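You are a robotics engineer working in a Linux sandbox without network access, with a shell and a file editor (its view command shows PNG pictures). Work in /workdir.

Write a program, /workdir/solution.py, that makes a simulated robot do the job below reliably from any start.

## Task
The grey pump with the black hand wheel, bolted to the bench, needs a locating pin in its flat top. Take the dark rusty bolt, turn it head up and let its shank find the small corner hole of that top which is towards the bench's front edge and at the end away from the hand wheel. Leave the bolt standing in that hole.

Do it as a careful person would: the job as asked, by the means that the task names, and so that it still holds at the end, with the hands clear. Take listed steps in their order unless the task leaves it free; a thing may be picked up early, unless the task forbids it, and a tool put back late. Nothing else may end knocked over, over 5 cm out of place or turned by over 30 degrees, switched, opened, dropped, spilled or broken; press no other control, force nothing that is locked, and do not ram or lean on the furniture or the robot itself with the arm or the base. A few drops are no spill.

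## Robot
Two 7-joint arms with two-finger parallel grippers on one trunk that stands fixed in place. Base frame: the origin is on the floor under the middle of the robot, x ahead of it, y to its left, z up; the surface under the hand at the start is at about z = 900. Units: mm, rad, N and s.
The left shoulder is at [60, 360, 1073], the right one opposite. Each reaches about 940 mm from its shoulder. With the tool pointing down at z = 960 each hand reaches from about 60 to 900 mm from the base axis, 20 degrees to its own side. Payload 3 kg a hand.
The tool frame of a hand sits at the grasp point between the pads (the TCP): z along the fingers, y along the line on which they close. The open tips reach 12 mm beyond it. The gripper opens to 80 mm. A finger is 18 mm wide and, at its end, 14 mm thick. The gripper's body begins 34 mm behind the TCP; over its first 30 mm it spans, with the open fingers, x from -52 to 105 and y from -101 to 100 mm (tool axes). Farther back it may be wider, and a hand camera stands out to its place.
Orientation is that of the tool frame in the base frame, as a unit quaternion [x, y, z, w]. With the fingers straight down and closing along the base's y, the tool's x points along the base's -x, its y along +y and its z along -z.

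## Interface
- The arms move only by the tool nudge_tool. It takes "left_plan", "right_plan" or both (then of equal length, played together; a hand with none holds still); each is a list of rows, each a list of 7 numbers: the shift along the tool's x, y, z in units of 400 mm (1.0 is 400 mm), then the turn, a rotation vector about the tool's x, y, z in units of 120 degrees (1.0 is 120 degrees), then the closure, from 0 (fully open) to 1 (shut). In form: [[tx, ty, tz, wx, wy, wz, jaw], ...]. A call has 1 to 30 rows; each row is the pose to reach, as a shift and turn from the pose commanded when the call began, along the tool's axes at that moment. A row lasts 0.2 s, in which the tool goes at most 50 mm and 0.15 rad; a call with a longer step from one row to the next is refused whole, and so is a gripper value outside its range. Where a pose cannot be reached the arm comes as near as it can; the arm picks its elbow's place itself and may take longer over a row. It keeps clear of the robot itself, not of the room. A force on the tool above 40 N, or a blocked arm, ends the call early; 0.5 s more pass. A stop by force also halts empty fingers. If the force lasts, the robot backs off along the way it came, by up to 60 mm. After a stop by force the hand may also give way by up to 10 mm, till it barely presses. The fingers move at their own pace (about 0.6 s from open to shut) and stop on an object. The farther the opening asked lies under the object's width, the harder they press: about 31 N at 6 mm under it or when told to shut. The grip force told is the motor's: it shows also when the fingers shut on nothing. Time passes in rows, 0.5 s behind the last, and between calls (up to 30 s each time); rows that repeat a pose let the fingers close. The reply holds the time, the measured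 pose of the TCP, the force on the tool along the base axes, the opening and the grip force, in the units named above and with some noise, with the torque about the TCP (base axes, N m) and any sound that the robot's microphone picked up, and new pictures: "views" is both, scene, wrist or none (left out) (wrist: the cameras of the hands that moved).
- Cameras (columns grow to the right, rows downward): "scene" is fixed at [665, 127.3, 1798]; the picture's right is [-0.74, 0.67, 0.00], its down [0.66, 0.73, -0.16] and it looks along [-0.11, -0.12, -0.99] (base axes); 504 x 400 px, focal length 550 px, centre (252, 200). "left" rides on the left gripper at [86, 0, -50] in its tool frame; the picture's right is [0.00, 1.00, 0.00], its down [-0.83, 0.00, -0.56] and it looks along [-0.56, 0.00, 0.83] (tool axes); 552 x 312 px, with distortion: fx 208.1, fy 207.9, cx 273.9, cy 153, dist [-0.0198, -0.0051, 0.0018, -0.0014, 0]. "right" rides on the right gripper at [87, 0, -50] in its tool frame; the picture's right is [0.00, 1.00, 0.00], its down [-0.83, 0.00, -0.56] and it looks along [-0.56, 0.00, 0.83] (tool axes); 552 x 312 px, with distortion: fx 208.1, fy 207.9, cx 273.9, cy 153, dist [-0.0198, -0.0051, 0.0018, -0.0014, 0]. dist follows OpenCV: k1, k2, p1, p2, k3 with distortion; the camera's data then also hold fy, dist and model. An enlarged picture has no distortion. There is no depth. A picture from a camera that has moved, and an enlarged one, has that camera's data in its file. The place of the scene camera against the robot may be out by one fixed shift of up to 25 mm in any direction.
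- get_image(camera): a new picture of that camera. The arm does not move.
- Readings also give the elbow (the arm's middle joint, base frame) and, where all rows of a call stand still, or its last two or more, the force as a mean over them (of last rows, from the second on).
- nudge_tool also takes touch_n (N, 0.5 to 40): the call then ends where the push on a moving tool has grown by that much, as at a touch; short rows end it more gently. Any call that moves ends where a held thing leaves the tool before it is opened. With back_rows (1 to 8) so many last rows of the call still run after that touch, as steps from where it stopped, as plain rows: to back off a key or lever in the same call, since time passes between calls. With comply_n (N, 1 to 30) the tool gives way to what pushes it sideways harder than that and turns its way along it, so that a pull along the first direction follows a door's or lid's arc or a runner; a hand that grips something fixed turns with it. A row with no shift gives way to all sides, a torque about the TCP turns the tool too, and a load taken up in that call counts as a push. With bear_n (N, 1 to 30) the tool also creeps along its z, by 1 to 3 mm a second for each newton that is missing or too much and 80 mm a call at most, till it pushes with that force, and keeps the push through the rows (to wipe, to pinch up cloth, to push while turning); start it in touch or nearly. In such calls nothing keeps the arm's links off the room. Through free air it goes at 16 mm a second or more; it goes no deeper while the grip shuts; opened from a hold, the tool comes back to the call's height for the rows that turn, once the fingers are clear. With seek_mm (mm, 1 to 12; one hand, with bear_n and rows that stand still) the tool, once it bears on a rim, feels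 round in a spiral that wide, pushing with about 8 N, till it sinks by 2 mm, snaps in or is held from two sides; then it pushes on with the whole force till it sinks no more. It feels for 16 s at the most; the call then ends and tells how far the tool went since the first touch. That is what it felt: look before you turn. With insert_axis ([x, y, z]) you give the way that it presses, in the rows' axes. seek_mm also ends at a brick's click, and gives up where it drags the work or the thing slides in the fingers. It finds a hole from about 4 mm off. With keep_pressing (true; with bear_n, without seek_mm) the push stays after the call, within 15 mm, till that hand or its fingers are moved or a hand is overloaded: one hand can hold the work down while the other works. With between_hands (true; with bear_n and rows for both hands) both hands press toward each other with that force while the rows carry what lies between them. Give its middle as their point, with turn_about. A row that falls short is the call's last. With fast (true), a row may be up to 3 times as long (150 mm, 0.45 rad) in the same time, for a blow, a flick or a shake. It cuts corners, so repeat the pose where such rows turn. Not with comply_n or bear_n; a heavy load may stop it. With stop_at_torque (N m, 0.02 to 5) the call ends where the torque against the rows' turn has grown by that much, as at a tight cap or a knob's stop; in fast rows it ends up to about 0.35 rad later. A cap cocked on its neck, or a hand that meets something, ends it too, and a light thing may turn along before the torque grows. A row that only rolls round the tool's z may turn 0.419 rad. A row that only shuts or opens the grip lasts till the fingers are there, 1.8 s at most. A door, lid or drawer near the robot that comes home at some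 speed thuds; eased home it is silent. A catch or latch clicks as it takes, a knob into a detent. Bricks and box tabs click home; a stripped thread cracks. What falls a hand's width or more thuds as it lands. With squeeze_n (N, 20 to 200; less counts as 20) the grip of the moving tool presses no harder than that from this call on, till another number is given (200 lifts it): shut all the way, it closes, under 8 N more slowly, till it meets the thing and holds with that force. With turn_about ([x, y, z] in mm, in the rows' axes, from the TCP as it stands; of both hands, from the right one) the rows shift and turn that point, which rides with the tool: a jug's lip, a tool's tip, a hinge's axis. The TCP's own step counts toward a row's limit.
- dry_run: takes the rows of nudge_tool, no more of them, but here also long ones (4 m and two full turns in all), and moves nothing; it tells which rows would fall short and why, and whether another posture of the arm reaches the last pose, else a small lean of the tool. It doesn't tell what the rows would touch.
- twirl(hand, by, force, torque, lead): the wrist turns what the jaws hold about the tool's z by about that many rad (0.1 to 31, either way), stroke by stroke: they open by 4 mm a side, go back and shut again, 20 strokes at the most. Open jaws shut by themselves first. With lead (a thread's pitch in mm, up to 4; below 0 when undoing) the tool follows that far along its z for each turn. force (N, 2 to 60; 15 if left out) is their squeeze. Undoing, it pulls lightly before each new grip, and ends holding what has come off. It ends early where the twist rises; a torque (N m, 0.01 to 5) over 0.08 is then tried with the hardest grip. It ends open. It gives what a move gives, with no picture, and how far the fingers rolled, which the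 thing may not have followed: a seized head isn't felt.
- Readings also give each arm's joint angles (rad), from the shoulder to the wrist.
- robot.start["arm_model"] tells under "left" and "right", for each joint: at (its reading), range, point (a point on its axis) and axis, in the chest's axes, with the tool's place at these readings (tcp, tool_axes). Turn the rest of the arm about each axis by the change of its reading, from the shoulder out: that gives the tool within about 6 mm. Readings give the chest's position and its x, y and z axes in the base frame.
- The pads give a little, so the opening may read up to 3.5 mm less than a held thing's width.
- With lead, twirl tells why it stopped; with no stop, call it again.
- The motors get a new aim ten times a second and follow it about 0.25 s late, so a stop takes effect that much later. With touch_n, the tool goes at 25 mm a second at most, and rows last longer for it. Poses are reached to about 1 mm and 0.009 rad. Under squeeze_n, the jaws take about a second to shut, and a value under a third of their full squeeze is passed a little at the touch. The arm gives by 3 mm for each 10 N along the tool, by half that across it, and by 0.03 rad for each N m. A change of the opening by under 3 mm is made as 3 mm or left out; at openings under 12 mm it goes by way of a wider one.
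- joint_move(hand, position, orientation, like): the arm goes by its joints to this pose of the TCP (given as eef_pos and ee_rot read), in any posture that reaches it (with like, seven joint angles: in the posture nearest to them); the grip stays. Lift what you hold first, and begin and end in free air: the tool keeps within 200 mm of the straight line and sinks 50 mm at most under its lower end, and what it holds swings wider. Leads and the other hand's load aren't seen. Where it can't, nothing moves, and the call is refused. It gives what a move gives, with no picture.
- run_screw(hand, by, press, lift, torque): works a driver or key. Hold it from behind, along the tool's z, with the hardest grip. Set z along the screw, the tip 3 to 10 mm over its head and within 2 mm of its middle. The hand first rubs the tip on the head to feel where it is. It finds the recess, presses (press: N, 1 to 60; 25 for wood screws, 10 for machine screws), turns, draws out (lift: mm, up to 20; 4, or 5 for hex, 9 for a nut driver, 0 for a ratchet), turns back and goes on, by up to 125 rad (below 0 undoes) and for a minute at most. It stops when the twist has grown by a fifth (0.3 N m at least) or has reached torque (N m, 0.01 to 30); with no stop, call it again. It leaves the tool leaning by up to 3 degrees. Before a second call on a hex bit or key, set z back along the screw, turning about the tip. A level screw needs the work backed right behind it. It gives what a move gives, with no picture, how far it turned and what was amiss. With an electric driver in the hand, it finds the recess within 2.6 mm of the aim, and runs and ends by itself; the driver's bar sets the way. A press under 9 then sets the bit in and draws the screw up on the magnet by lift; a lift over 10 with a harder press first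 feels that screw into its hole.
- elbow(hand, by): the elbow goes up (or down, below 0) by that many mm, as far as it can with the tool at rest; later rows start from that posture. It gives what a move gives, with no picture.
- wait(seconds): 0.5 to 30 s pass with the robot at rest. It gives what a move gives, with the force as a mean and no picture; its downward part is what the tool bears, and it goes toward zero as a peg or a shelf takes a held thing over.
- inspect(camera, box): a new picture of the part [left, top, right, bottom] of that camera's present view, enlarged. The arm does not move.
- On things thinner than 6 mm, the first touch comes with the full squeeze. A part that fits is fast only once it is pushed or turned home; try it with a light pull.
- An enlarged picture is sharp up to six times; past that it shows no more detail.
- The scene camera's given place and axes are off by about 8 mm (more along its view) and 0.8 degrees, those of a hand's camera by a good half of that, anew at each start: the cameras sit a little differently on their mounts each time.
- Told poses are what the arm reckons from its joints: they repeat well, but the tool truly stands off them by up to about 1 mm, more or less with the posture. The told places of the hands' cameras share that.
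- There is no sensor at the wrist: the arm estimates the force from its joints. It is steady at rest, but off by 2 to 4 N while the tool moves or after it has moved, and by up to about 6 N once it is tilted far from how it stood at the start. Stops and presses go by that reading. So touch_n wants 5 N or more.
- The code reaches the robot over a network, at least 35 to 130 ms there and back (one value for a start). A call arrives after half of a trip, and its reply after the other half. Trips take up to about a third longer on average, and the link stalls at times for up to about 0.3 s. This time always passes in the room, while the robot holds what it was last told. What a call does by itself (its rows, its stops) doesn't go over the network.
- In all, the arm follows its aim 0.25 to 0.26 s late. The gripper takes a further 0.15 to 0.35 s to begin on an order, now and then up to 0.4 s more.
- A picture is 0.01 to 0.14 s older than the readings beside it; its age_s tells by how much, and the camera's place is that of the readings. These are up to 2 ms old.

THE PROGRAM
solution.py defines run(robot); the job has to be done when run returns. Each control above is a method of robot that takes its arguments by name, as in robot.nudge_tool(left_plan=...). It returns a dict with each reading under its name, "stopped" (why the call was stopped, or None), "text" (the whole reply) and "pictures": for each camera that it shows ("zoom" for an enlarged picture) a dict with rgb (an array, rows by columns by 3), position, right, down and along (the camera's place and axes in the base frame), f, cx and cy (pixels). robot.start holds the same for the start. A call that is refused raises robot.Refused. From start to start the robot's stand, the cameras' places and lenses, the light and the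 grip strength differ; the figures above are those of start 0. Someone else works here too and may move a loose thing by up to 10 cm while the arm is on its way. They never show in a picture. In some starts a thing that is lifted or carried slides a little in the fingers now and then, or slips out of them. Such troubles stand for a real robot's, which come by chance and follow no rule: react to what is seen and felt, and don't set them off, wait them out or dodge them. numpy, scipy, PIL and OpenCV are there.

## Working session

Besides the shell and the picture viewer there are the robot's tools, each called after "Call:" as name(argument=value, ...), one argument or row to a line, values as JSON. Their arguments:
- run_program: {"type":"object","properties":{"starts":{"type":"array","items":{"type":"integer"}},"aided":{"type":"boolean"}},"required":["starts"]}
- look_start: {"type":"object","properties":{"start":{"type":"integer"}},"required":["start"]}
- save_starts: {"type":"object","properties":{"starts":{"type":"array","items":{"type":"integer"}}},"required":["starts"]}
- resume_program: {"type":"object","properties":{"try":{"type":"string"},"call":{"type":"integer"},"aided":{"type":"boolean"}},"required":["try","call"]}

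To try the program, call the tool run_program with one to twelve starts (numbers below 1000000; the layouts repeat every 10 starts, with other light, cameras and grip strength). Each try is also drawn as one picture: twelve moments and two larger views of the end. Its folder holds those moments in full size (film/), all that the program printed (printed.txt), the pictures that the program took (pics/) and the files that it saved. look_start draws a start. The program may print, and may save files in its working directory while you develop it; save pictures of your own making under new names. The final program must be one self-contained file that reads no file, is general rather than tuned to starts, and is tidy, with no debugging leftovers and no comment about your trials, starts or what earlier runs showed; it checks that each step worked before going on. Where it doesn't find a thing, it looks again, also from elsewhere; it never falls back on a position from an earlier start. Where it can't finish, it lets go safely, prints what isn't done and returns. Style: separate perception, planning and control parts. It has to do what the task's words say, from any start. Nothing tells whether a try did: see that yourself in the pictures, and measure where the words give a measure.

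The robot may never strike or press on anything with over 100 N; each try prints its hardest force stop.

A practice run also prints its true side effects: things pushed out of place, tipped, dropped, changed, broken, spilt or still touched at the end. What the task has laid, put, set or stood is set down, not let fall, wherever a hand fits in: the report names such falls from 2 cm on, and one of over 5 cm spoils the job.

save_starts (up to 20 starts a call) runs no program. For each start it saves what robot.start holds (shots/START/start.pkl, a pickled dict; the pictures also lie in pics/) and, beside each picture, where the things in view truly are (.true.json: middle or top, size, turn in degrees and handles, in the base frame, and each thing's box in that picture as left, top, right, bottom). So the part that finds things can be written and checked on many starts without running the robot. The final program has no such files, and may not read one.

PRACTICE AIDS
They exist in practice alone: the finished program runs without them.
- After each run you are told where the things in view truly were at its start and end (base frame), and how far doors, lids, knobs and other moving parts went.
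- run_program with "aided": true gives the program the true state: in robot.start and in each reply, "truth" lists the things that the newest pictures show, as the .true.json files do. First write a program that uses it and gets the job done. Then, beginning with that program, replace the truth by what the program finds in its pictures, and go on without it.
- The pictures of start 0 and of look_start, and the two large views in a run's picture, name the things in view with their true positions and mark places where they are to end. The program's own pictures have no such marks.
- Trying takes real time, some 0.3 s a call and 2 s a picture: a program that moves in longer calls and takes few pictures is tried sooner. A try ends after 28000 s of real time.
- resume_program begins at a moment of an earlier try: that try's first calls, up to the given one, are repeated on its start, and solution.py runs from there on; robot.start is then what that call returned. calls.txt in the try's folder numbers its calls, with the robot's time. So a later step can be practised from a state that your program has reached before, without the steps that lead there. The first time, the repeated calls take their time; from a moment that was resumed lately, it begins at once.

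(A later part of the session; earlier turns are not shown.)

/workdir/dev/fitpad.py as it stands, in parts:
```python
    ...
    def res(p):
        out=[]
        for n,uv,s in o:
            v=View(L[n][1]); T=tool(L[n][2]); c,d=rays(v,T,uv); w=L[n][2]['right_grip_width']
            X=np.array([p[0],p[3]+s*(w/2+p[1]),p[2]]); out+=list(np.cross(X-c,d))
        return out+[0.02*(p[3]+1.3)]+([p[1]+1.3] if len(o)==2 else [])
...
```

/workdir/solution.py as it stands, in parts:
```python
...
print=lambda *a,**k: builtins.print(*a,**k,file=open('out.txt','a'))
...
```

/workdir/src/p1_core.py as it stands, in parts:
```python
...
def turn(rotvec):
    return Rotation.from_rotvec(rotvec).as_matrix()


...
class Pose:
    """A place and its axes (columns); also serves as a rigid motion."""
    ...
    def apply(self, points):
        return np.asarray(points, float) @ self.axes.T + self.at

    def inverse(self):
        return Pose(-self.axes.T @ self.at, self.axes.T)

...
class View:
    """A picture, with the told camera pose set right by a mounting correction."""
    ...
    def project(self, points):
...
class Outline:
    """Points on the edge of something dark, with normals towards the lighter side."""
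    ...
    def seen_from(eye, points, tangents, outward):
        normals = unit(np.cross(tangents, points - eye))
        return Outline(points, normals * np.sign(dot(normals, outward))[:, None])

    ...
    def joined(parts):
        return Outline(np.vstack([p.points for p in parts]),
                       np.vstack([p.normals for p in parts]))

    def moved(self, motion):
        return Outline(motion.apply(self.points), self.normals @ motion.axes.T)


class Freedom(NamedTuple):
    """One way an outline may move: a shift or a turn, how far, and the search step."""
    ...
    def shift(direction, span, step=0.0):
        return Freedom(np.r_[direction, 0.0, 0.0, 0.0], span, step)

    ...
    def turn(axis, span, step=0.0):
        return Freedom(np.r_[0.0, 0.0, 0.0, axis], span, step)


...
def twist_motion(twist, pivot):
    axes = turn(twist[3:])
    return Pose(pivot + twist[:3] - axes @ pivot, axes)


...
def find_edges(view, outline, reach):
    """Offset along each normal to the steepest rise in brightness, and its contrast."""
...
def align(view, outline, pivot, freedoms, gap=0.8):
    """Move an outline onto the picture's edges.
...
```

```bash
cd /workdir; cat > dev/common.py <<'EOF'
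import pickle,sys,glob,re
def load(*names):
    g=sys._getframe(1).f_globals
    exec(''.join(open(f).read() for f in sorted(glob.glob('src/p*.py')) if any(f.startswith('src/'+n) for n in names)),g)
    g['np'].set_printoptions(precision=2,suppress=True,linewidth=200)
    exec('''
def tool(r,h='right'): return Pose(np.array(r[h+'_eef_pos']),Rotation.from_quat(r[h+'_ee_rot']).as_matrix())
def draw(view,outline,ok=None,k=2):
    im=cv2.resize((255*(view.rgb/255)**.7).astype(np.uint8)[...,::-1].copy(),None,fx=k,fy=k,interpolation=cv2.INTER_CUBIC)
    for i,p in enumerate(view.project(outline.points)):
        cv2.circle(im,tuple(int(round((x+.5)*k-.5)) for x in p),1,(0,255,0) if ok is None or ok[i] else (0,0,255),-1)
    return im
def sheet(f,ims,cols):
    H=max(i.shape[0] for i in ims);W=max(i.shape[1] for i in ims)
    ims=[cv2.copyMakeBorder(i,0,H-i.shape[0]+2,0,W-i.shape[1]+2,0) for i in ims]
    while len(ims)%cols: ims.append(ims[0]*0)
    cv2.imwrite(f,np.vstack([np.hstack(ims[i:i+cols]) for i in range(0,len(ims),cols)]))
''',g)
def logs(pat):
    for f in sorted(glob.glob(pat+'/log.pkl'),key=lambda f:[int(x) for x in re.findall(r'\d+',f)]):
        yield f.split('/')[1],{e[0]:e for e in pickle.load(open(f,'rb'))}
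EOF
cat > dev/fitpad2.py <<'EOF'
import sys; sys.path.insert(0,'dev')
from common import *
load('p0','p1')
from scipy.optimize import least_squares
def edges(c):
    zb,yo,yf,yi,yg=c
    return [((7.3,.5,11),(7.3,7.3,11),(1,0,1)),((9,yo,zb+.7),(9,yo,7),(0,1,0)),((-8,yf,zb),(8,yf,zb),(0,1,0)),
      ((-9,1,zb),(-9,6,zb),(-1,0,0)),((-9,yi,zb+.5),(-9,yi,-1.5),(0,-1,0)),((-9,yg,5.5),(-9,yg,8),(0,-1,0))]
def outline(c,T,w,eye):
    parts=[]
    for s in(-1,1):
        for a,b,o in edges(c):
            f=np.array([1,s,1]); sh=np.array([0,w/2,0])
            n=int(np.linalg.norm(np.subtract(*edges(c0)[len(parts)%6][:2]))/.7)
            A,B=T.apply((a+sh)*f),T.apply((b+sh)*f)
            parts.append(Outline.seen_from(eye,np.linspace(A,B,n),B-A,T.axes@(o*f)))
    return Outline.joined(parts)
c0=c=np.array([-6.2,8.3,7,-0.5,-0.5])
S=[]
for n,L in list(logs('runs/006_*'))+list(logs('runs/005_*')):
    for k in ('cal','c40'):
        if k in L: S.append((n,View(L[k][1]),tool(L[k][2]),L[k][2]['right_grip_width']))
for it in range(3):
    D=[];ims=[]
    for n,v,T,w in S:
        o=outline(c,T,w,v.camera.at)
        fr=[Freedom.shift(a,14,1) for a in T.axes.T]+[Freedom.turn(a,0.02) for a in T.axes.T]
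        M,ok=align(v,o,T.at,fr)
        m=o.moved(M); off,st=find_edges(v,m,.8)
        D.append((m.points+off[:,None]*m.normals,m.normals,M,st>.05))
        ims.append(draw(v,m,ok)[150:560])
        if it==2:
            cam=M.inverse()@v.camera
            print(n,T.axes.T@(cam.at-v.camera.at),np.degrees(T.axes.T@Rotation.from_matrix(M.inverse().axes).as_rotvec()),ok.mean().round(2),np.std(off[ok]).round(3))
    def res(p):
        r=[]
        for i,((n,v,T,w),(E,N,M,ok)) in enumerate(zip(S,D)):
            tw=p[5+6*i:11+6*i]; P=outline(p[:5],T,w,v.camera.at).moved(twist_motion(tw,T.at)@M).points
            r+=list(dot(P-E,N)*ok/.1)+list((tw[3:]+Rotation.from_matrix(M.axes).as_rotvec())/.008)
        return r
    r=least_squares(res,np.r_[c,np.zeros(6*len(S))],loss='soft_l1',x_scale='jac'); c=r.x[:5]; print(c)
sheet('dev/t1.png',ims[:3],1)
EOF
time python3 dev/fitpad2.py
```

```text
[-5.28  9.33  8.57  0.18  0.17]
[-5.27  9.5   8.74  0.26  0.32]
006_start0 [-3.24  0.95 -6.61] [0.08 0.06 0.07] 1.0 0.046
006_start0 [-2.74  1.17 -7.37] [-0.18  0.29  0.03] 0.98 0.097
005_start1 [-3.11  3.65 -5.95] [ 0.1  -0.21 -0.11] 0.99 0.051
005_start2 [-4.86  0.94 -5.05] [ 0.41 -0.15 -0.46] 1.0 0.049
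005_start3 [ 4.34 -2.3   2.2 ] [ 0.18  0.19 -0.16] 1.0 0.048
005_start4 [ 2.3  -4.15 -8.26] [0.08 0.17 0.08] 1.0 0.052
005_start5 [ 7.68 -2.9  -5.9 ] [0.47 0.13 0.1 ] 1.0 0.047
005_start6 [  9.11  -0.79 -15.71] [-0.14  0.21 -0.47] 1.0 0.052
005_start7 [-2.4  -0.32  6.45] [-0.02  0.06  0.08] 1.0 0.051
005_start8 [-3.04 -3.33  3.07] [ 0.37  0.1  -0.19] 1.0 0.051
005_start9 [1.91 1.01 1.63] [ 0.09  0.   -0.04] 1.0 0.048
005_start10 [ 0.77 -2.09 -2.95] [0.03 0.09 0.08] 1.0 0.048
005_start11 [ 8.19  2.48 -5.85] [ 0.08  0.28 -0.24] 1.0 0.046
005_start12 [ 2.51 -1.67 -0.05] [-0.24 -0.03  0.26] 1.0 0.047
[-5.26  9.5   8.74  0.26  0.32]
real	0m32.505s
user	0m32.872s
sys	0m2.588s
```

View /workdir/dev/t1.png

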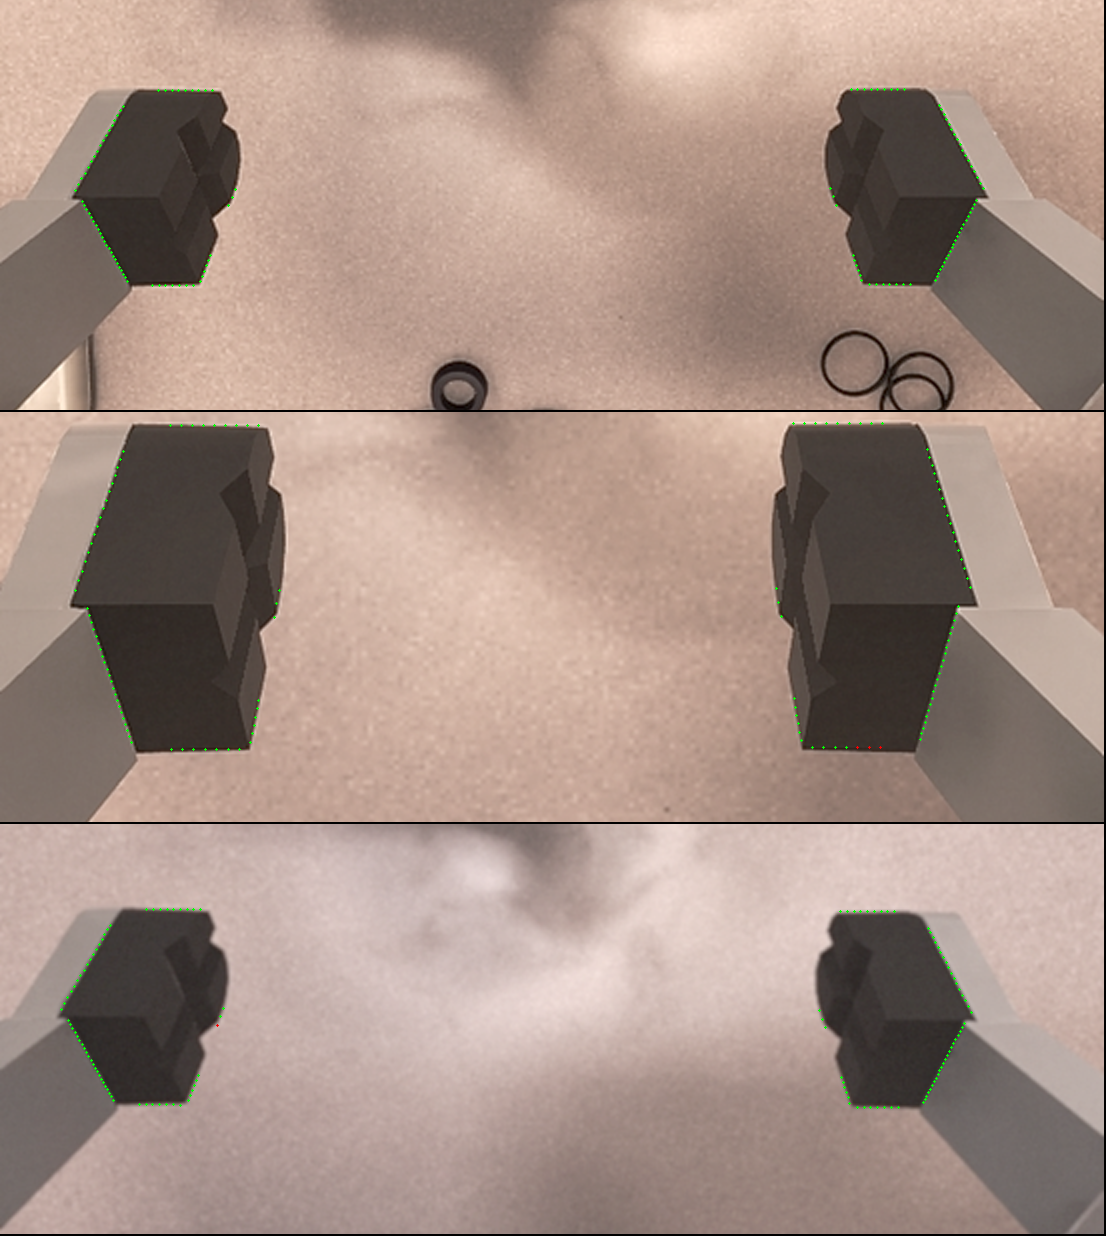

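```bash
cd /workdir; ls; ls src dev runs; cat src/p0_head.py src/p1_core.py
```

```text
dev
pics
runs
shots
solution.py
src
start0
dev:
base.py
common.py
fitpad.py
fitpad2.py
geo.py
kin.py
multi.py
ov_a.png
ov_b.png
sheet.py
t1.png
t2.png
t3.png

runs:
002_start0
003_start0
004_start0
005_start1
005_start10
005_start11
005_start12
005_start2
005_start3
005_start4
005_start5
005_start6
005_start7
005_start8
005_start9
006_start0

src:
p0_head.py
p1_core.py
from dataclasses import dataclass
from typing import NamedTuple

import cv2
import numpy as np
from scipy.ndimage import gaussian_filter1d
from scipy.spatial.transform import Rotation

# ------------------------------------------------------------------ geometry

UP = np.array([0.0, 0.0, 1.0])


def unit(v):
    v = np.asarray(v, float)
    return v / np.linalg.norm(v, axis=-1, keepdims=True)


def dot(a, b):
    return np.sum(a * b, axis=-1)


def turn(rotvec):
    return Rotation.from_rotvec(rotvec).as_matrix()


def angle_between(a, b):
    return float(np.arccos(np.clip(unit(a) @ unit(b), -1.0, 1.0)))


def heading(azimuth, elevation=0.0):
    """Unit vector of that compass direction and rise (rad)."""
    return np.array([np.cos(azimuth) * np.cos(elevation),
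                     np.sin(azimuth) * np.cos(elevation), np.sin(elevation)])


def frame(z, x_hint):
    """Axes (as columns) with the given z, and x as near to the hint as can be."""
    z = unit(z)
    x = unit(np.asarray(x_hint, float) - z * (z @ x_hint))
    return np.column_stack([x, np.cross(z, x), z])


@dataclass
class Pose:
    """A place and its axes (columns); also serves as a rigid motion."""
    at: np.ndarray
    axes: np.ndarray

    def apply(self, points):
        return np.asarray(points, float) @ self.axes.T + self.at

    def inverse(self):
        return Pose(-self.axes.T @ self.at, self.axes.T)

    def __matmul__(self, other):
        return Pose(self.apply(other.at), self.axes @ other.axes)

    def shifted(self, by):
        return Pose(self.at + by, self.axes)


IDENTITY = Pose(np.zeros(3), np.eye(3))


# ------------------------------------------------- perception: edge fitting

class View:
    """A picture, with the told camera pose set right by a mounting correction."""

    def __init__(self, picture, mount=IDENTITY):
        axes = np.column_stack([picture[k] for k in ("right", "down", "along")])
        self.camera = Pose(np.asarray(picture["position"], float), axes) @ mount
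        self.focal = np.array([picture["f"], picture.get("fy", picture["f"])])
        self.centre = np.array([picture["cx"], picture["cy"]])
        self.dist = picture.get("dist")
        self.rgb = np.asarray(picture["rgb"], np.float32)
        self.grey = cv2.GaussianBlur(self.rgb.mean(axis=2), (0, 0), 0.7)

    def project(self, points):
        local = (points - self.camera.at) @ self.camera.axes
        xy = local[..., :2] / np.maximum(local[..., 2:], 1.0)
        if self.dist is not None:
            k1, k2, p1, p2 = self.dist[:4]
            x, y = np.moveaxis(np.clip(xy, -1.8, 1.8), -1, 0)
            r2 = x * x + y * y
            gain = 1 + k1 * r2 + k2 * r2 * r2
            xy = np.stack([x * gain + 2 * p1 * x * y + p2 * (r2 + 2 * x * x),
                           y * gain + 2 * p2 * x * y + p1 * (r2 + 2 * y * y)], axis=-1)
        return xy * self.focal + self.centre

    def sample(self, points, image=None):
        """What is seen at a 2-D array of points; NaN outside the picture."""
        pixels = self.project(points).astype(np.float32)
        return cv2.remap(self.grey if image is None else image, pixels, None,
                         cv2.INTER_LINEAR, borderValue=(np.nan,) * 3)

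    def pixel_size(self, point):
        return (point - self.camera.at) @ self.camera.axes[:, 2] / self.focal[0]


@dataclass
class Outline:
    """Points on the edge of something dark, with normals towards the lighter side."""
    points: np.ndarray
    normals: np.ndarray

    @staticmethod
    def seen_from(eye, points, tangents, outward):
        normals = unit(np.cross(tangents, points - eye))
        return Outline(points, normals * np.sign(dot(normals, outward))[:, None])

    @staticmethod
    def line(eye, start, end, outward, spacing=0.7):
        count = max(2, int(np.linalg.norm(end - start) / spacing))
        return Outline.seen_from(eye, np.linspace(start, end, count), end - start, outward)

    @staticmethod
    def arc(eye, centre, u, v, angles, bulge=0.0):
        cos, sin = np.cos(angles)[:, None], np.sin(angles)[:, None]
        radial = cos * u + sin * v
        return Outline.seen_from(eye, centre + radial, cos * v - sin * u, unit(radial) + bulge)

    @staticmethod
    def joined(parts):
        return Outline(np.vstack([p.points for p in parts]),
                       np.vstack([p.normals for p in parts]))

    def moved(self, motion):
        return Outline(motion.apply(self.points), self.normals @ motion.axes.T)


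class Freedom(NamedTuple):
    """One way an outline may move: a shift or a turn, how far, and the search step."""
    twist: np.ndarray
    span: float
    step: float

    @staticmethod
    def shift(direction, span, step=0.0):
        return Freedom(np.r_[direction, 0.0, 0.0, 0.0], span, step)

    @staticmethod
    def turn(axis, span, step=0.0):
        return Freedom(np.r_[0.0, 0.0, 0.0, axis], span, step)


def contrast(dark, light):
    return np.nan_to_num((light - dark) / (light + dark + 8.0))


def twist_motion(twist, pivot):
    axes = turn(twist[3:])
    return Pose(pivot + twist[:3] - axes @ pivot, axes)


def coarse_search(view, outline, pivot, freedoms, gap):
    """The amounts of the freedoms at which the outline best parts dark from light."""
    grids = [np.linspace(-f.span, f.span, 2 * round(f.span / f.step) + 1) if f.step else [0.0]
             for f in freedoms]
    amounts = np.stack(np.meshgrid(*grids), axis=-1).reshape(-1, len(freedoms))
    twists = amounts @ np.array([f.twist for f in freedoms])
    scores = []
    for chunk in np.array_split(twists, len(twists) // 2000 + 1):
        turns = turn(chunk[:, 3:]).transpose(0, 2, 1)
        dark, light = (
            view.sample((outline.points + side * gap * outline.normals - pivot) @ turns
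                        + pivot + chunk[:, None, :3]) for side in (-1, 1))
        scores.append(np.clip(contrast(dark, light), -0.1, 0.3).mean(axis=1))
    return amounts[np.argmax(np.concatenate(scores))]


def find_edges(view, outline, reach):
    """Offset along each normal to the steepest rise in brightness, and its contrast."""
    step = view.pixel_size(outline.points.mean(axis=0)) / 5
    inner, margin = int(reach / step) + 2, 15
    offsets = np.arange(-inner - margin, inner + margin + 1) * step
    profiles = view.sample(outline.points[:, None] + offsets[:, None] * outline.normals[:, None])
    slopes = np.nan_to_num(gaussian_filter1d(profiles, 3.5, axis=1, order=1))
    best = np.argmax(slopes[:, margin:-margin], axis=1) + margin
    rows = np.arange(len(best))
    return offsets[best], contrast(profiles[rows, best - 11], profiles[rows, best + 11])


def align(view, outline, pivot, freedoms, gap=0.8):
    """Move an outline onto the picture's edges.

    Returns the motion and, for each point, whether an edge lies under it.
    """
    basis = np.array([f.twist for f in freedoms])
    spans = np.array([f.span for f in freedoms])
    amounts = coarse_search(view, outline, pivot, freedoms, gap)
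    tolerance = max(0.25, 1.2 * view.pixel_size(pivot))
    for reach in (1.5 * gap, 1.2 * gap, gap, gap, gap):
        twist = amounts @ basis
        moved = outline.moved(twist_motion(twist, pivot))
        offsets, strength = find_edges(view, moved, reach)
        lever = np.cross(moved.points - pivot - twist[:3], moved.normals)
        slope = np.hstack([moved.normals, lever]) @ basis.T
        change = np.zeros(len(freedoms))
        for _ in range(6):
            misfit = (offsets - slope @ change) / tolerance
            weights = np.clip(strength / 0.15, 0, 1) / (1 + misfit ** 2) ** 2 / tolerance ** 2
            normal = (slope.T * weights) @ slope + np.diag(4 / spans ** 2)
            change = np.linalg.solve(normal, slope.T @ (weights * offsets)
                                     - 4 * amounts / spans ** 2)
        amounts = amounts + change
    on_edge = (np.abs(offsets - slope @ change) < tolerance) & (strength > 0.05)
    return twist_motion(amounts @ basis, pivot), on_edge
```

```bash
cd /workdir; cat dev/common.py dev/base.py dev/fitpad2.py; cat solution.py | tail -120
```

```text
import pickle,sys,glob,re
def load(*names):
    g=sys._getframe(1).f_globals
    exec(''.join(open(f).read() for f in sorted(glob.glob('src/p*.py')) if any(f.startswith('src/'+n) for n in names)),g)
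    g['np'].set_printoptions(precision=2,suppress=True,linewidth=200)
    exec('''
def tool(r,h='right'): return Pose(np.array(r[h+'_eef_pos']),Rotation.from_quat(r[h+'_ee_rot']).as_matrix())
def draw(view,outline,ok=None,k=2):
    im=cv2.resize((255*(view.rgb/255)**.7).astype(np.uint8)[...,::-1].copy(),None,fx=k,fy=k,interpolation=cv2.INTER_CUBIC)
    for i,p in enumerate(view.project(outline.points)):
        cv2.circle(im,tuple(int(round((x+.5)*k-.5)) for x in p),1,(0,255,0) if ok is None or ok[i] else (0,0,255),-1)
    return im
def sheet(f,ims,cols):
    H=max(i.shape[0] for i in ims);W=max(i.shape[1] for i in ims)
    ims=[cv2.copyMakeBorder(i,0,H-i.shape[0]+2,0,W-i.shape[1]+2,0) for i in ims]
    while len(ims)%cols: ims.append(ims[0]*0)
    cv2.imwrite(f,np.vstack([np.hstack(ims[i:i+cols]) for i in range(0,len(ims),cols)]))
''',g)
def logs(pat):
    for f in sorted(glob.glob(pat+'/log.pkl'),key=lambda f:[int(x) for x in re.findall(r'\d+',f)]):
        yield f.split('/')[1],{e[0]:e for e in pickle.load(open(f,'rb'))}
import numpy as np, cv2, pickle
from scipy.spatial.transform import Rotation as Rot

def unit(v):
    v=np.asarray(v,float); return v/np.linalg.norm(v)
def frame(z,xhint):
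    z=unit(z); x=unit(np.asarray(xhint,float)-z*np.dot(xhint,z)); return np.column_stack([x,np.cross(z,x),z])
DOWN=frame([0,0,-1],[-1,0,0])
class Bot:
    def __init__(s,robot):
        s.r=robot; s.last=robot.start; s.jaw={'left':0.,'right':0.}; s.log=[]
    def pose(s,h):
        return np.array(s.last[h+'_eef_pos'],float), Rot.from_quat(s.last[h+'_ee_rot']).as_matrix()
    def call(s,name,**k):
        r=getattr(s.r,name)(**k)
        if 'left_eef_pos' in r: s.last=r
        return r
    def rows(s,h,p,R,jaw=None,step=40,turn=0.12,hold=1):
        p0,R0=s.pose(h)
        if jaw is not None: s.jaw[h]=jaw
        d=R0.T@(np.asarray(p,float)-p0); w=Rot.from_matrix(R0.T@R).as_rotvec()
        n=int(max(1,np.ceil(np.linalg.norm(d)/step),np.ceil(np.linalg.norm(w)/turn)))
        rows=[list(d*k/n/400)+list(w*k/n/np.radians(120))+[s.jaw[h]] for k in range(1,n+1)]
        return [[float(x) for x in r] for r in rows+[rows[-1]]*hold]
    def move(s,h,p,R,jaw=None,step=40,turn=0.12,hold=1,**k):
        rows=s.rows(h,p,R,jaw,step,turn,hold)
        while len(rows)>30:
            s.call('nudge_tool',**{h+'_plan':rows[:25]},**k)
            rows=s.rows(h,p,R,jaw,step,turn,hold)
        r=s.call('nudge_tool',**{h+'_plan':rows},**k)
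        q,Q=s.pose(h)
        print(h,'to',np.round(p,1),'err',np.round(q-p,2),np.round(Rot.from_matrix(R.T@Q).as_rotvec(),4),'stop',r['stopped'],'F',r[h+'_contact_force'],'w',r[h+'_grip_width'],'q',r[h+'_joint angles'])
        return r
    def snap(s,cam,name,box=None):
        r=s.r.get_image(camera=cam) if box is None else s.r.inspect(camera=cam,box=[int(b) for b in box])
        pic=r['pictures'][cam if box is None else 'zoom']
        s.log.append((name,pic,{k:v for k,v in s.last.items() if k not in('pictures',)}))
        cv2.imwrite(name+'.png',pic['rgb'][...,::-1])
        pickle.dump(s.log,open('log.pkl','wb'))
        return pic
def cam_pose(eye,target,xhint):
    """tool pose whose camera sits at eye and looks at target"""
    a=unit(np.asarray(target,float)-eye)
    A=frame(a,xhint); B=frame([-0.563,0,0.826],[1,0,0])
    R=A@B.T
    return np.asarray(eye,float)-R@np.array([86.5,0,-50]),R
def truth(r,name):
    t=r['truth']
    if isinstance(t,dict): t=t.get('things',t)
    return [x for x in t if x['name']==name][0]
def side(az,tilt):
    az,tilt=np.radians([az,tilt]); z=np.array([np.cos(az)*np.cos(tilt),np.sin(az)*np.cos(tilt),-np.sin(tilt)])
    return frame(z,[0,0,1])
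def zoom_at(b,cam,name,X,half=46):
    p=b.snap(cam,name)
    d=np.asarray(X)-p['position']; u=p['cx']+p['f']*(d@p['right'])/(d@p['along']); v=p['cy']+p['f']*(d@p['down'])/(d@p['along'])
    return b.snap(cam,name+'z',[u-half,v-half*.565,u+half,v+half*.565])
def tb(robot,cam='left'):
    print('TRUTH',[{k:x[k] for k in('centre','tilt','yaw','foot_top_z')} for x in robot.get_image(camera=cam)['truth'] if x['name']=='rusty bolt'])
import sys; sys.path.insert(0,'dev')
from common import *
load('p0','p1')
from scipy.optimize import least_squares
def edges(c):
    zb,yo,yf,yi,yg=c
    return [((7.3,.5,11),(7.3,7.3,11),(1,0,1)),((9,yo,zb+.7),(9,yo,7),(0,1,0)),((-8,yf,zb),(8,yf,zb),(0,1,0)),
      ((-9,1,zb),(-9,6,zb),(-1,0,0)),((-9,yi,zb+.5),(-9,yi,-1.5),(0,-1,0)),((-9,yg,5.5),(-9,yg,8),(0,-1,0))]
def outline(c,T,w,eye):
    parts=[]
    for s in(-1,1):
        for a,b,o in edges(c):
            f=np.array([1,s,1]); sh=np.array([0,w/2,0])
            n=int(np.linalg.norm(np.subtract(*edges(c0)[len(parts)%6][:2]))/.7)
            A,B=T.apply((a+sh)*f),T.apply((b+sh)*f)
            parts.append(Outline.seen_from(eye,np.linspace(A,B,n),B-A,T.axes@(o*f)))
    return Outline.joined(parts)
c0=c=np.array([-6.2,8.3,7,-0.5,-0.5])
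S=[]
for n,L in list(logs('runs/006_*'))+list(logs('runs/005_*')):
    for k in ('cal','c40'):
        if k in L: S.append((n,View(L[k][1]),tool(L[k][2]),L[k][2]['right_grip_width']))
for it in range(3):
    D=[];ims=[]
    for n,v,T,w in S:
        o=outline(c,T,w,v.camera.at)
        fr=[Freedom.shift(a,14,1) for a in T.axes.T]+[Freedom.turn(a,0.02) for a in T.axes.T]
        M,ok=align(v,o,T.at,fr)
        m=o.moved(M); off,st=find_edges(v,m,.8)
        D.append((m.points+off[:,None]*m.normals,m.normals,M,st>.05))
        ims.append(draw(v,m,ok)[150:560])
        if it==2:
            cam=M.inverse()@v.camera
            print(n,T.axes.T@(cam.at-v.camera.at),np.degrees(T.axes.T@Rotation.from_matrix(M.inverse().axes).as_rotvec()),ok.mean().round(2),np.std(off[ok]).round(3))
    def res(p):
        r=[]
        for i,((n,v,T,w),(E,N,M,ok)) in enumerate(zip(S,D)):
            tw=p[5+6*i:11+6*i]; P=outline(p[:5],T,w,v.camera.at).moved(twist_motion(tw,T.at)@M).points
            r+=list(dot(P-E,N)*ok/.1)+list((tw[3:]+Rotation.from_matrix(M.axes).as_rotvec())/.008)
        return r
    r=least_squares(res,np.r_[c,np.zeros(6*len(S))],loss='soft_l1',x_scale='jac'); c=r.x[:5]; print(c)
sheet('dev/t1.png',ims[:3],1)
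import numpy as np, cv2, pickle
from scipy.spatial.transform import Rotation as Rot

def unit(v):
    v=np.asarray(v,float); return v/np.linalg.norm(v)
def frame(z,xhint):
    z=unit(z); x=unit(np.asarray(xhint,float)-z*np.dot(xhint,z)); return np.column_stack([x,np.cross(z,x),z])
DOWN=frame([0,0,-1],[-1,0,0])
class Bot:
    def __init__(s,robot):
        s.r=robot; s.last=robot.start; s.jaw={'left':0.,'right':0.}; s.log=[]
    def pose(s,h):
        return np.array(s.last[h+'_eef_pos'],float), Rot.from_quat(s.last[h+'_ee_rot']).as_matrix()
    def call(s,name,**k):
        r=getattr(s.r,name)(**k)
        if 'left_eef_pos' in r: s.last=r
        return r
    def rows(s,h,p,R,jaw=None,step=40,turn=0.12,hold=1):
        p0,R0=s.pose(h)
        if jaw is not None: s.jaw[h]=jaw
        d=R0.T@(np.asarray(p,float)-p0); w=Rot.from_matrix(R0.T@R).as_rotvec()
        n=int(max(1,np.ceil(np.linalg.norm(d)/step),np.ceil(np.linalg.norm(w)/turn)))
        rows=[list(d*k/n/400)+list(w*k/n/np.radians(120))+[s.jaw[h]] for k in range(1,n+1)]
        return [[float(x) for x in r] for r in rows+[rows[-1]]*hold]
    def move(s,h,p,R,jaw=None,step=40,turn=0.12,hold=1,**k):
        rows=s.rows(h,p,R,jaw,step,turn,hold)
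        while len(rows)>30:
            s.call('nudge_tool',**{h+'_plan':rows[:25]},**k)
            rows=s.rows(h,p,R,jaw,step,turn,hold)
        r=s.call('nudge_tool',**{h+'_plan':rows},**k)
        q,Q=s.pose(h)
        print(h,'to',np.round(p,1),'err',np.round(q-p,2),np.round(Rot.from_matrix(R.T@Q).as_rotvec(),4),'stop',r['stopped'],'F',r[h+'_contact_force'],'w',r[h+'_grip_width'],'q',r[h+'_joint angles'])
        return r
    def snap(s,cam,name,box=None):
        r=s.r.get_image(camera=cam) if box is None else s.r.inspect(camera=cam,box=[int(b) for b in box])
        pic=r['pictures'][cam if box is None else 'zoom']
        s.log.append((name,pic,{k:v for k,v in s.last.items() if k not in('pictures',)}))
        cv2.imwrite(name+'.png',pic['rgb'][...,::-1])
        pickle.dump(s.log,open('log.pkl','wb'))
        return pic
def cam_pose(eye,target,xhint):
    """tool pose whose camera sits at eye and looks at target"""
    a=unit(np.asarray(target,float)-eye)
    A=frame(a,xhint); B=frame([-0.563,0,0.826],[1,0,0])
    R=A@B.T
    return np.asarray(eye,float)-R@np.array([86.5,0,-50]),R
def truth(r,name):
    t=r['truth']
    if isinstance(t,dict): t=t.get('things',t)
    return [x for x in t if x['name']==name][0]
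def side(az,tilt):
    az,tilt=np.radians([az,tilt]); z=np.array([np.cos(az)*np.cos(tilt),np.sin(az)*np.cos(tilt),-np.sin(tilt)])
    return frame(z,[0,0,1])
def zoom_at(b,cam,name,X,half=46):
    p=b.snap(cam,name)
    d=np.asarray(X)-p['position']; u=p['cx']+p['f']*(d@p['right'])/(d@p['along']); v=p['cy']+p['f']*(d@p['down'])/(d@p['along'])
    return b.snap(cam,name+'z',[u-half,v-half*.565,u+half,v+half*.565])
def tb(robot,cam='left'):
    print('TRUTH',[{k:x[k] for k in('centre','tilt','yaw','foot_top_z')} for x in robot.get_image(camera=cam)['truth'] if x['name']=='rusty bolt'])
import builtins
print=lambda *a,**k: builtins.print(*a,**k,file=open('out.txt','a'))
def run(robot):
    b=Bot(robot)
    R=frame([-0.5,0,-0.866],[-1,0,0]); p=np.array([470,-200,1080.])
    b.move('right',p,R)
    b.snap('right','cal',[130,160,420,290])
    b.snap('right','padl',[125,195,225,265]); b.snap('right','padr',[325,195,425,265])
    for j,n in ((0.5,'c40'),(0.8,'c16'),(1,'c0')):
        b.move('right',p,R,jaw=j,hold=4); b.call('wait',seconds=.5)
        b.snap('right',n,[190,180,358,280] if j==.5 else [215,190,333,270])
    S=side(85,0); p=np.array([600,0,1020.])
    b.move('right',p,S,jaw=0.6)
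    for i,(az,el) in enumerate([(175,20),(130,20),(110,50)]):
        az,el=np.radians([az,el]); v=np.array([np.cos(az)*np.cos(el),np.sin(az)*np.cos(el),np.sin(el)])
        q,Q=cam_pose(p+v*230,p+[0,0,-30],[0,0,-1])
        b.move('left',q,Q)
        zoom_at(b,'left','s%d'%i,p)
```

```bash
cd /workdir; cat dev/multi.py dev/sheet.py; ls runs/005_start1; python dev/sheet.py dev/t1.png runs/005_start3 3 cal lsurvey lpump survey0 surveyz0 hover00 hoverz00 down0 lift0 turned0 wide l16 r16 l5 lin lend rend; cat shots/0/pics/*right.true.json 2>/dev/null | head -c 1500; ls shots/0 shots/0/pics
```

```text
import sys,cv2,numpy as np,glob,re,os
out,pat,cols,scale=sys.argv[1],sys.argv[2],int(sys.argv[3]),float(sys.argv[4])
fs=sorted(glob.glob(pat),key=lambda f:[int(x) for x in re.findall(r'\d+',f)])
if len(sys.argv)>5: fs=fs[:int(sys.argv[5])]
ims=[]
for f in fs:
    im=cv2.imread(f); im=(255*(im/255.)**0.75).astype(np.uint8); im=cv2.resize(im,None,fx=scale,fy=scale,interpolation=cv2.INTER_AREA)
    cv2.putText(im,f.split('/')[1]+' '+os.path.basename(f)[:-4],(3,12),0,0.4,(0,255,255)); ims.append(im)
H=max(i.shape[0] for i in ims);W=max(i.shape[1] for i in ims)
ims=[cv2.copyMakeBorder(i,0,H-i.shape[0]+2,0,W-i.shape[1]+2,0) for i in ims]
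while len(ims)%cols: ims.append(ims[0]*0)
cv2.imwrite(out,np.vstack([np.hstack(ims[i:i+cols]) for i in range(0,len(ims),cols)]))
import sys,cv2,numpy as np,glob
out,d,cols=sys.argv[1],sys.argv[2],int(sys.argv[3]); names=sys.argv[4:]
ims=[]
for k in names:
    im=cv2.imread(f'{d}/{k}.png'); im=(255*(im/255.)**0.75).astype(np.uint8)
    cv2.putText(im,k,(3,12),0,0.45,(0,255,255)); ims.append(im)
H=max(i.shape[0] for i in ims);W=max(i.shape[1] for i in ims)
ims=[cv2.copyMakeBorder(i,0,H-i.shape[0]+2,0,W-i.shape[1]+2,0) for i in ims]
while len(ims)%cols: ims.append(ims[0]*0)
cv2.imwrite(out,np.vstack([np.hstack(ims[i:i+cols]) for i in range(0,len(ims),cols)]))
cal.png
calls.txt
down0.png
film
film.png
hover00.png
hoverz00.png
l16.png
l5.png
lend.png
lift0.png
lin.png
log.pkl
lpump.png
lsurvey.png
pics
printed.txt
r16.png
rend.png
solution.py
survey0.png
surveyz0.png
turned0.png
wide.png
{"time_s": 0.0, "things": [{"name": "rusty bolt", "centre": [716.0, -65.0, 904.0], "size": [10.0, 10.0, 40.0], "yaw": -97.0, "tilt": 87, "foot_top_z": [897.0, 911.0], "box": [311, 147, 318, 161]}, {"name": "front right bolt hole", "top": [718.0, 156.0, 970.0], "size": [6.0, 6.0], "yaw": -90.0}, {"name": "left pump plunger", "centre": [740.0, 240.0, 987.0], "moves": "slides", "axis": [0.0, 0.0, 1.0], "now": -0.0, "shut_open": [-4.0, 4.0], "box": [453, 183, 463, 192]}, {"name": "worn oil seal", "centre": [740.0, 240.0, 984.0], "size": [20.0, 20.0, 5.0], "yaw": -90.0, "tilt": 0, "foot_top_z": [982.0, 987.0], "box": [450, 180, 460, 188]}, {"name": "middle pump plunger", "centre": [740.0, 210.0, 991.0], "moves": "slides", "axis": [0.0, 0.0, 1.0], "now": 3.5, "shut_open": [-4.0, 4.0], "box": [440, 183, 451, 193]}, {"name": "worn oil seal", "centre": [740.0, 210.0, 984.0], "size": [20.0, 20.0, 5.0],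 "yaw": -40.0, "tilt": 0, "foot_top_z": [982.0, 987.0], "box": [437, 180, 448, 188]}, {"name": "worn oil seal", "centre": [740.0, 180.0, 984.0], "size": [20.0, 20.0, 5.0], "yaw": 10.0, "tilt": 0, "foot_top_z": [982.0, 987.0], "box": [424, 180, 435, 188]}, {"name": "right pump plunger", "centre": [740.0, 180.0, 984.0], "moves": "slides", "axis": [0.0, 0.0, 1.0], "now": -3.5, "shut_open": [-4.0, 4.0], "box": [427, 183, 436, 190]}, {"name": "pump hand wheel", "centre": [740.0, 296.0, 948.0], "handles": [[740.0, 316.0, 970.0]], "moves": "turns", "axis": [0.0, 1.0, 0.0], "pivot": [740.0, 288.0shots/0:
pics
start.pkl

shots/0/pics:
000_left.json
000_left.png
000_left.true.json
000_right.json
000_right.png
000_right.true.json
000_scene.json
000_scene.png
000_scene.true.json
```

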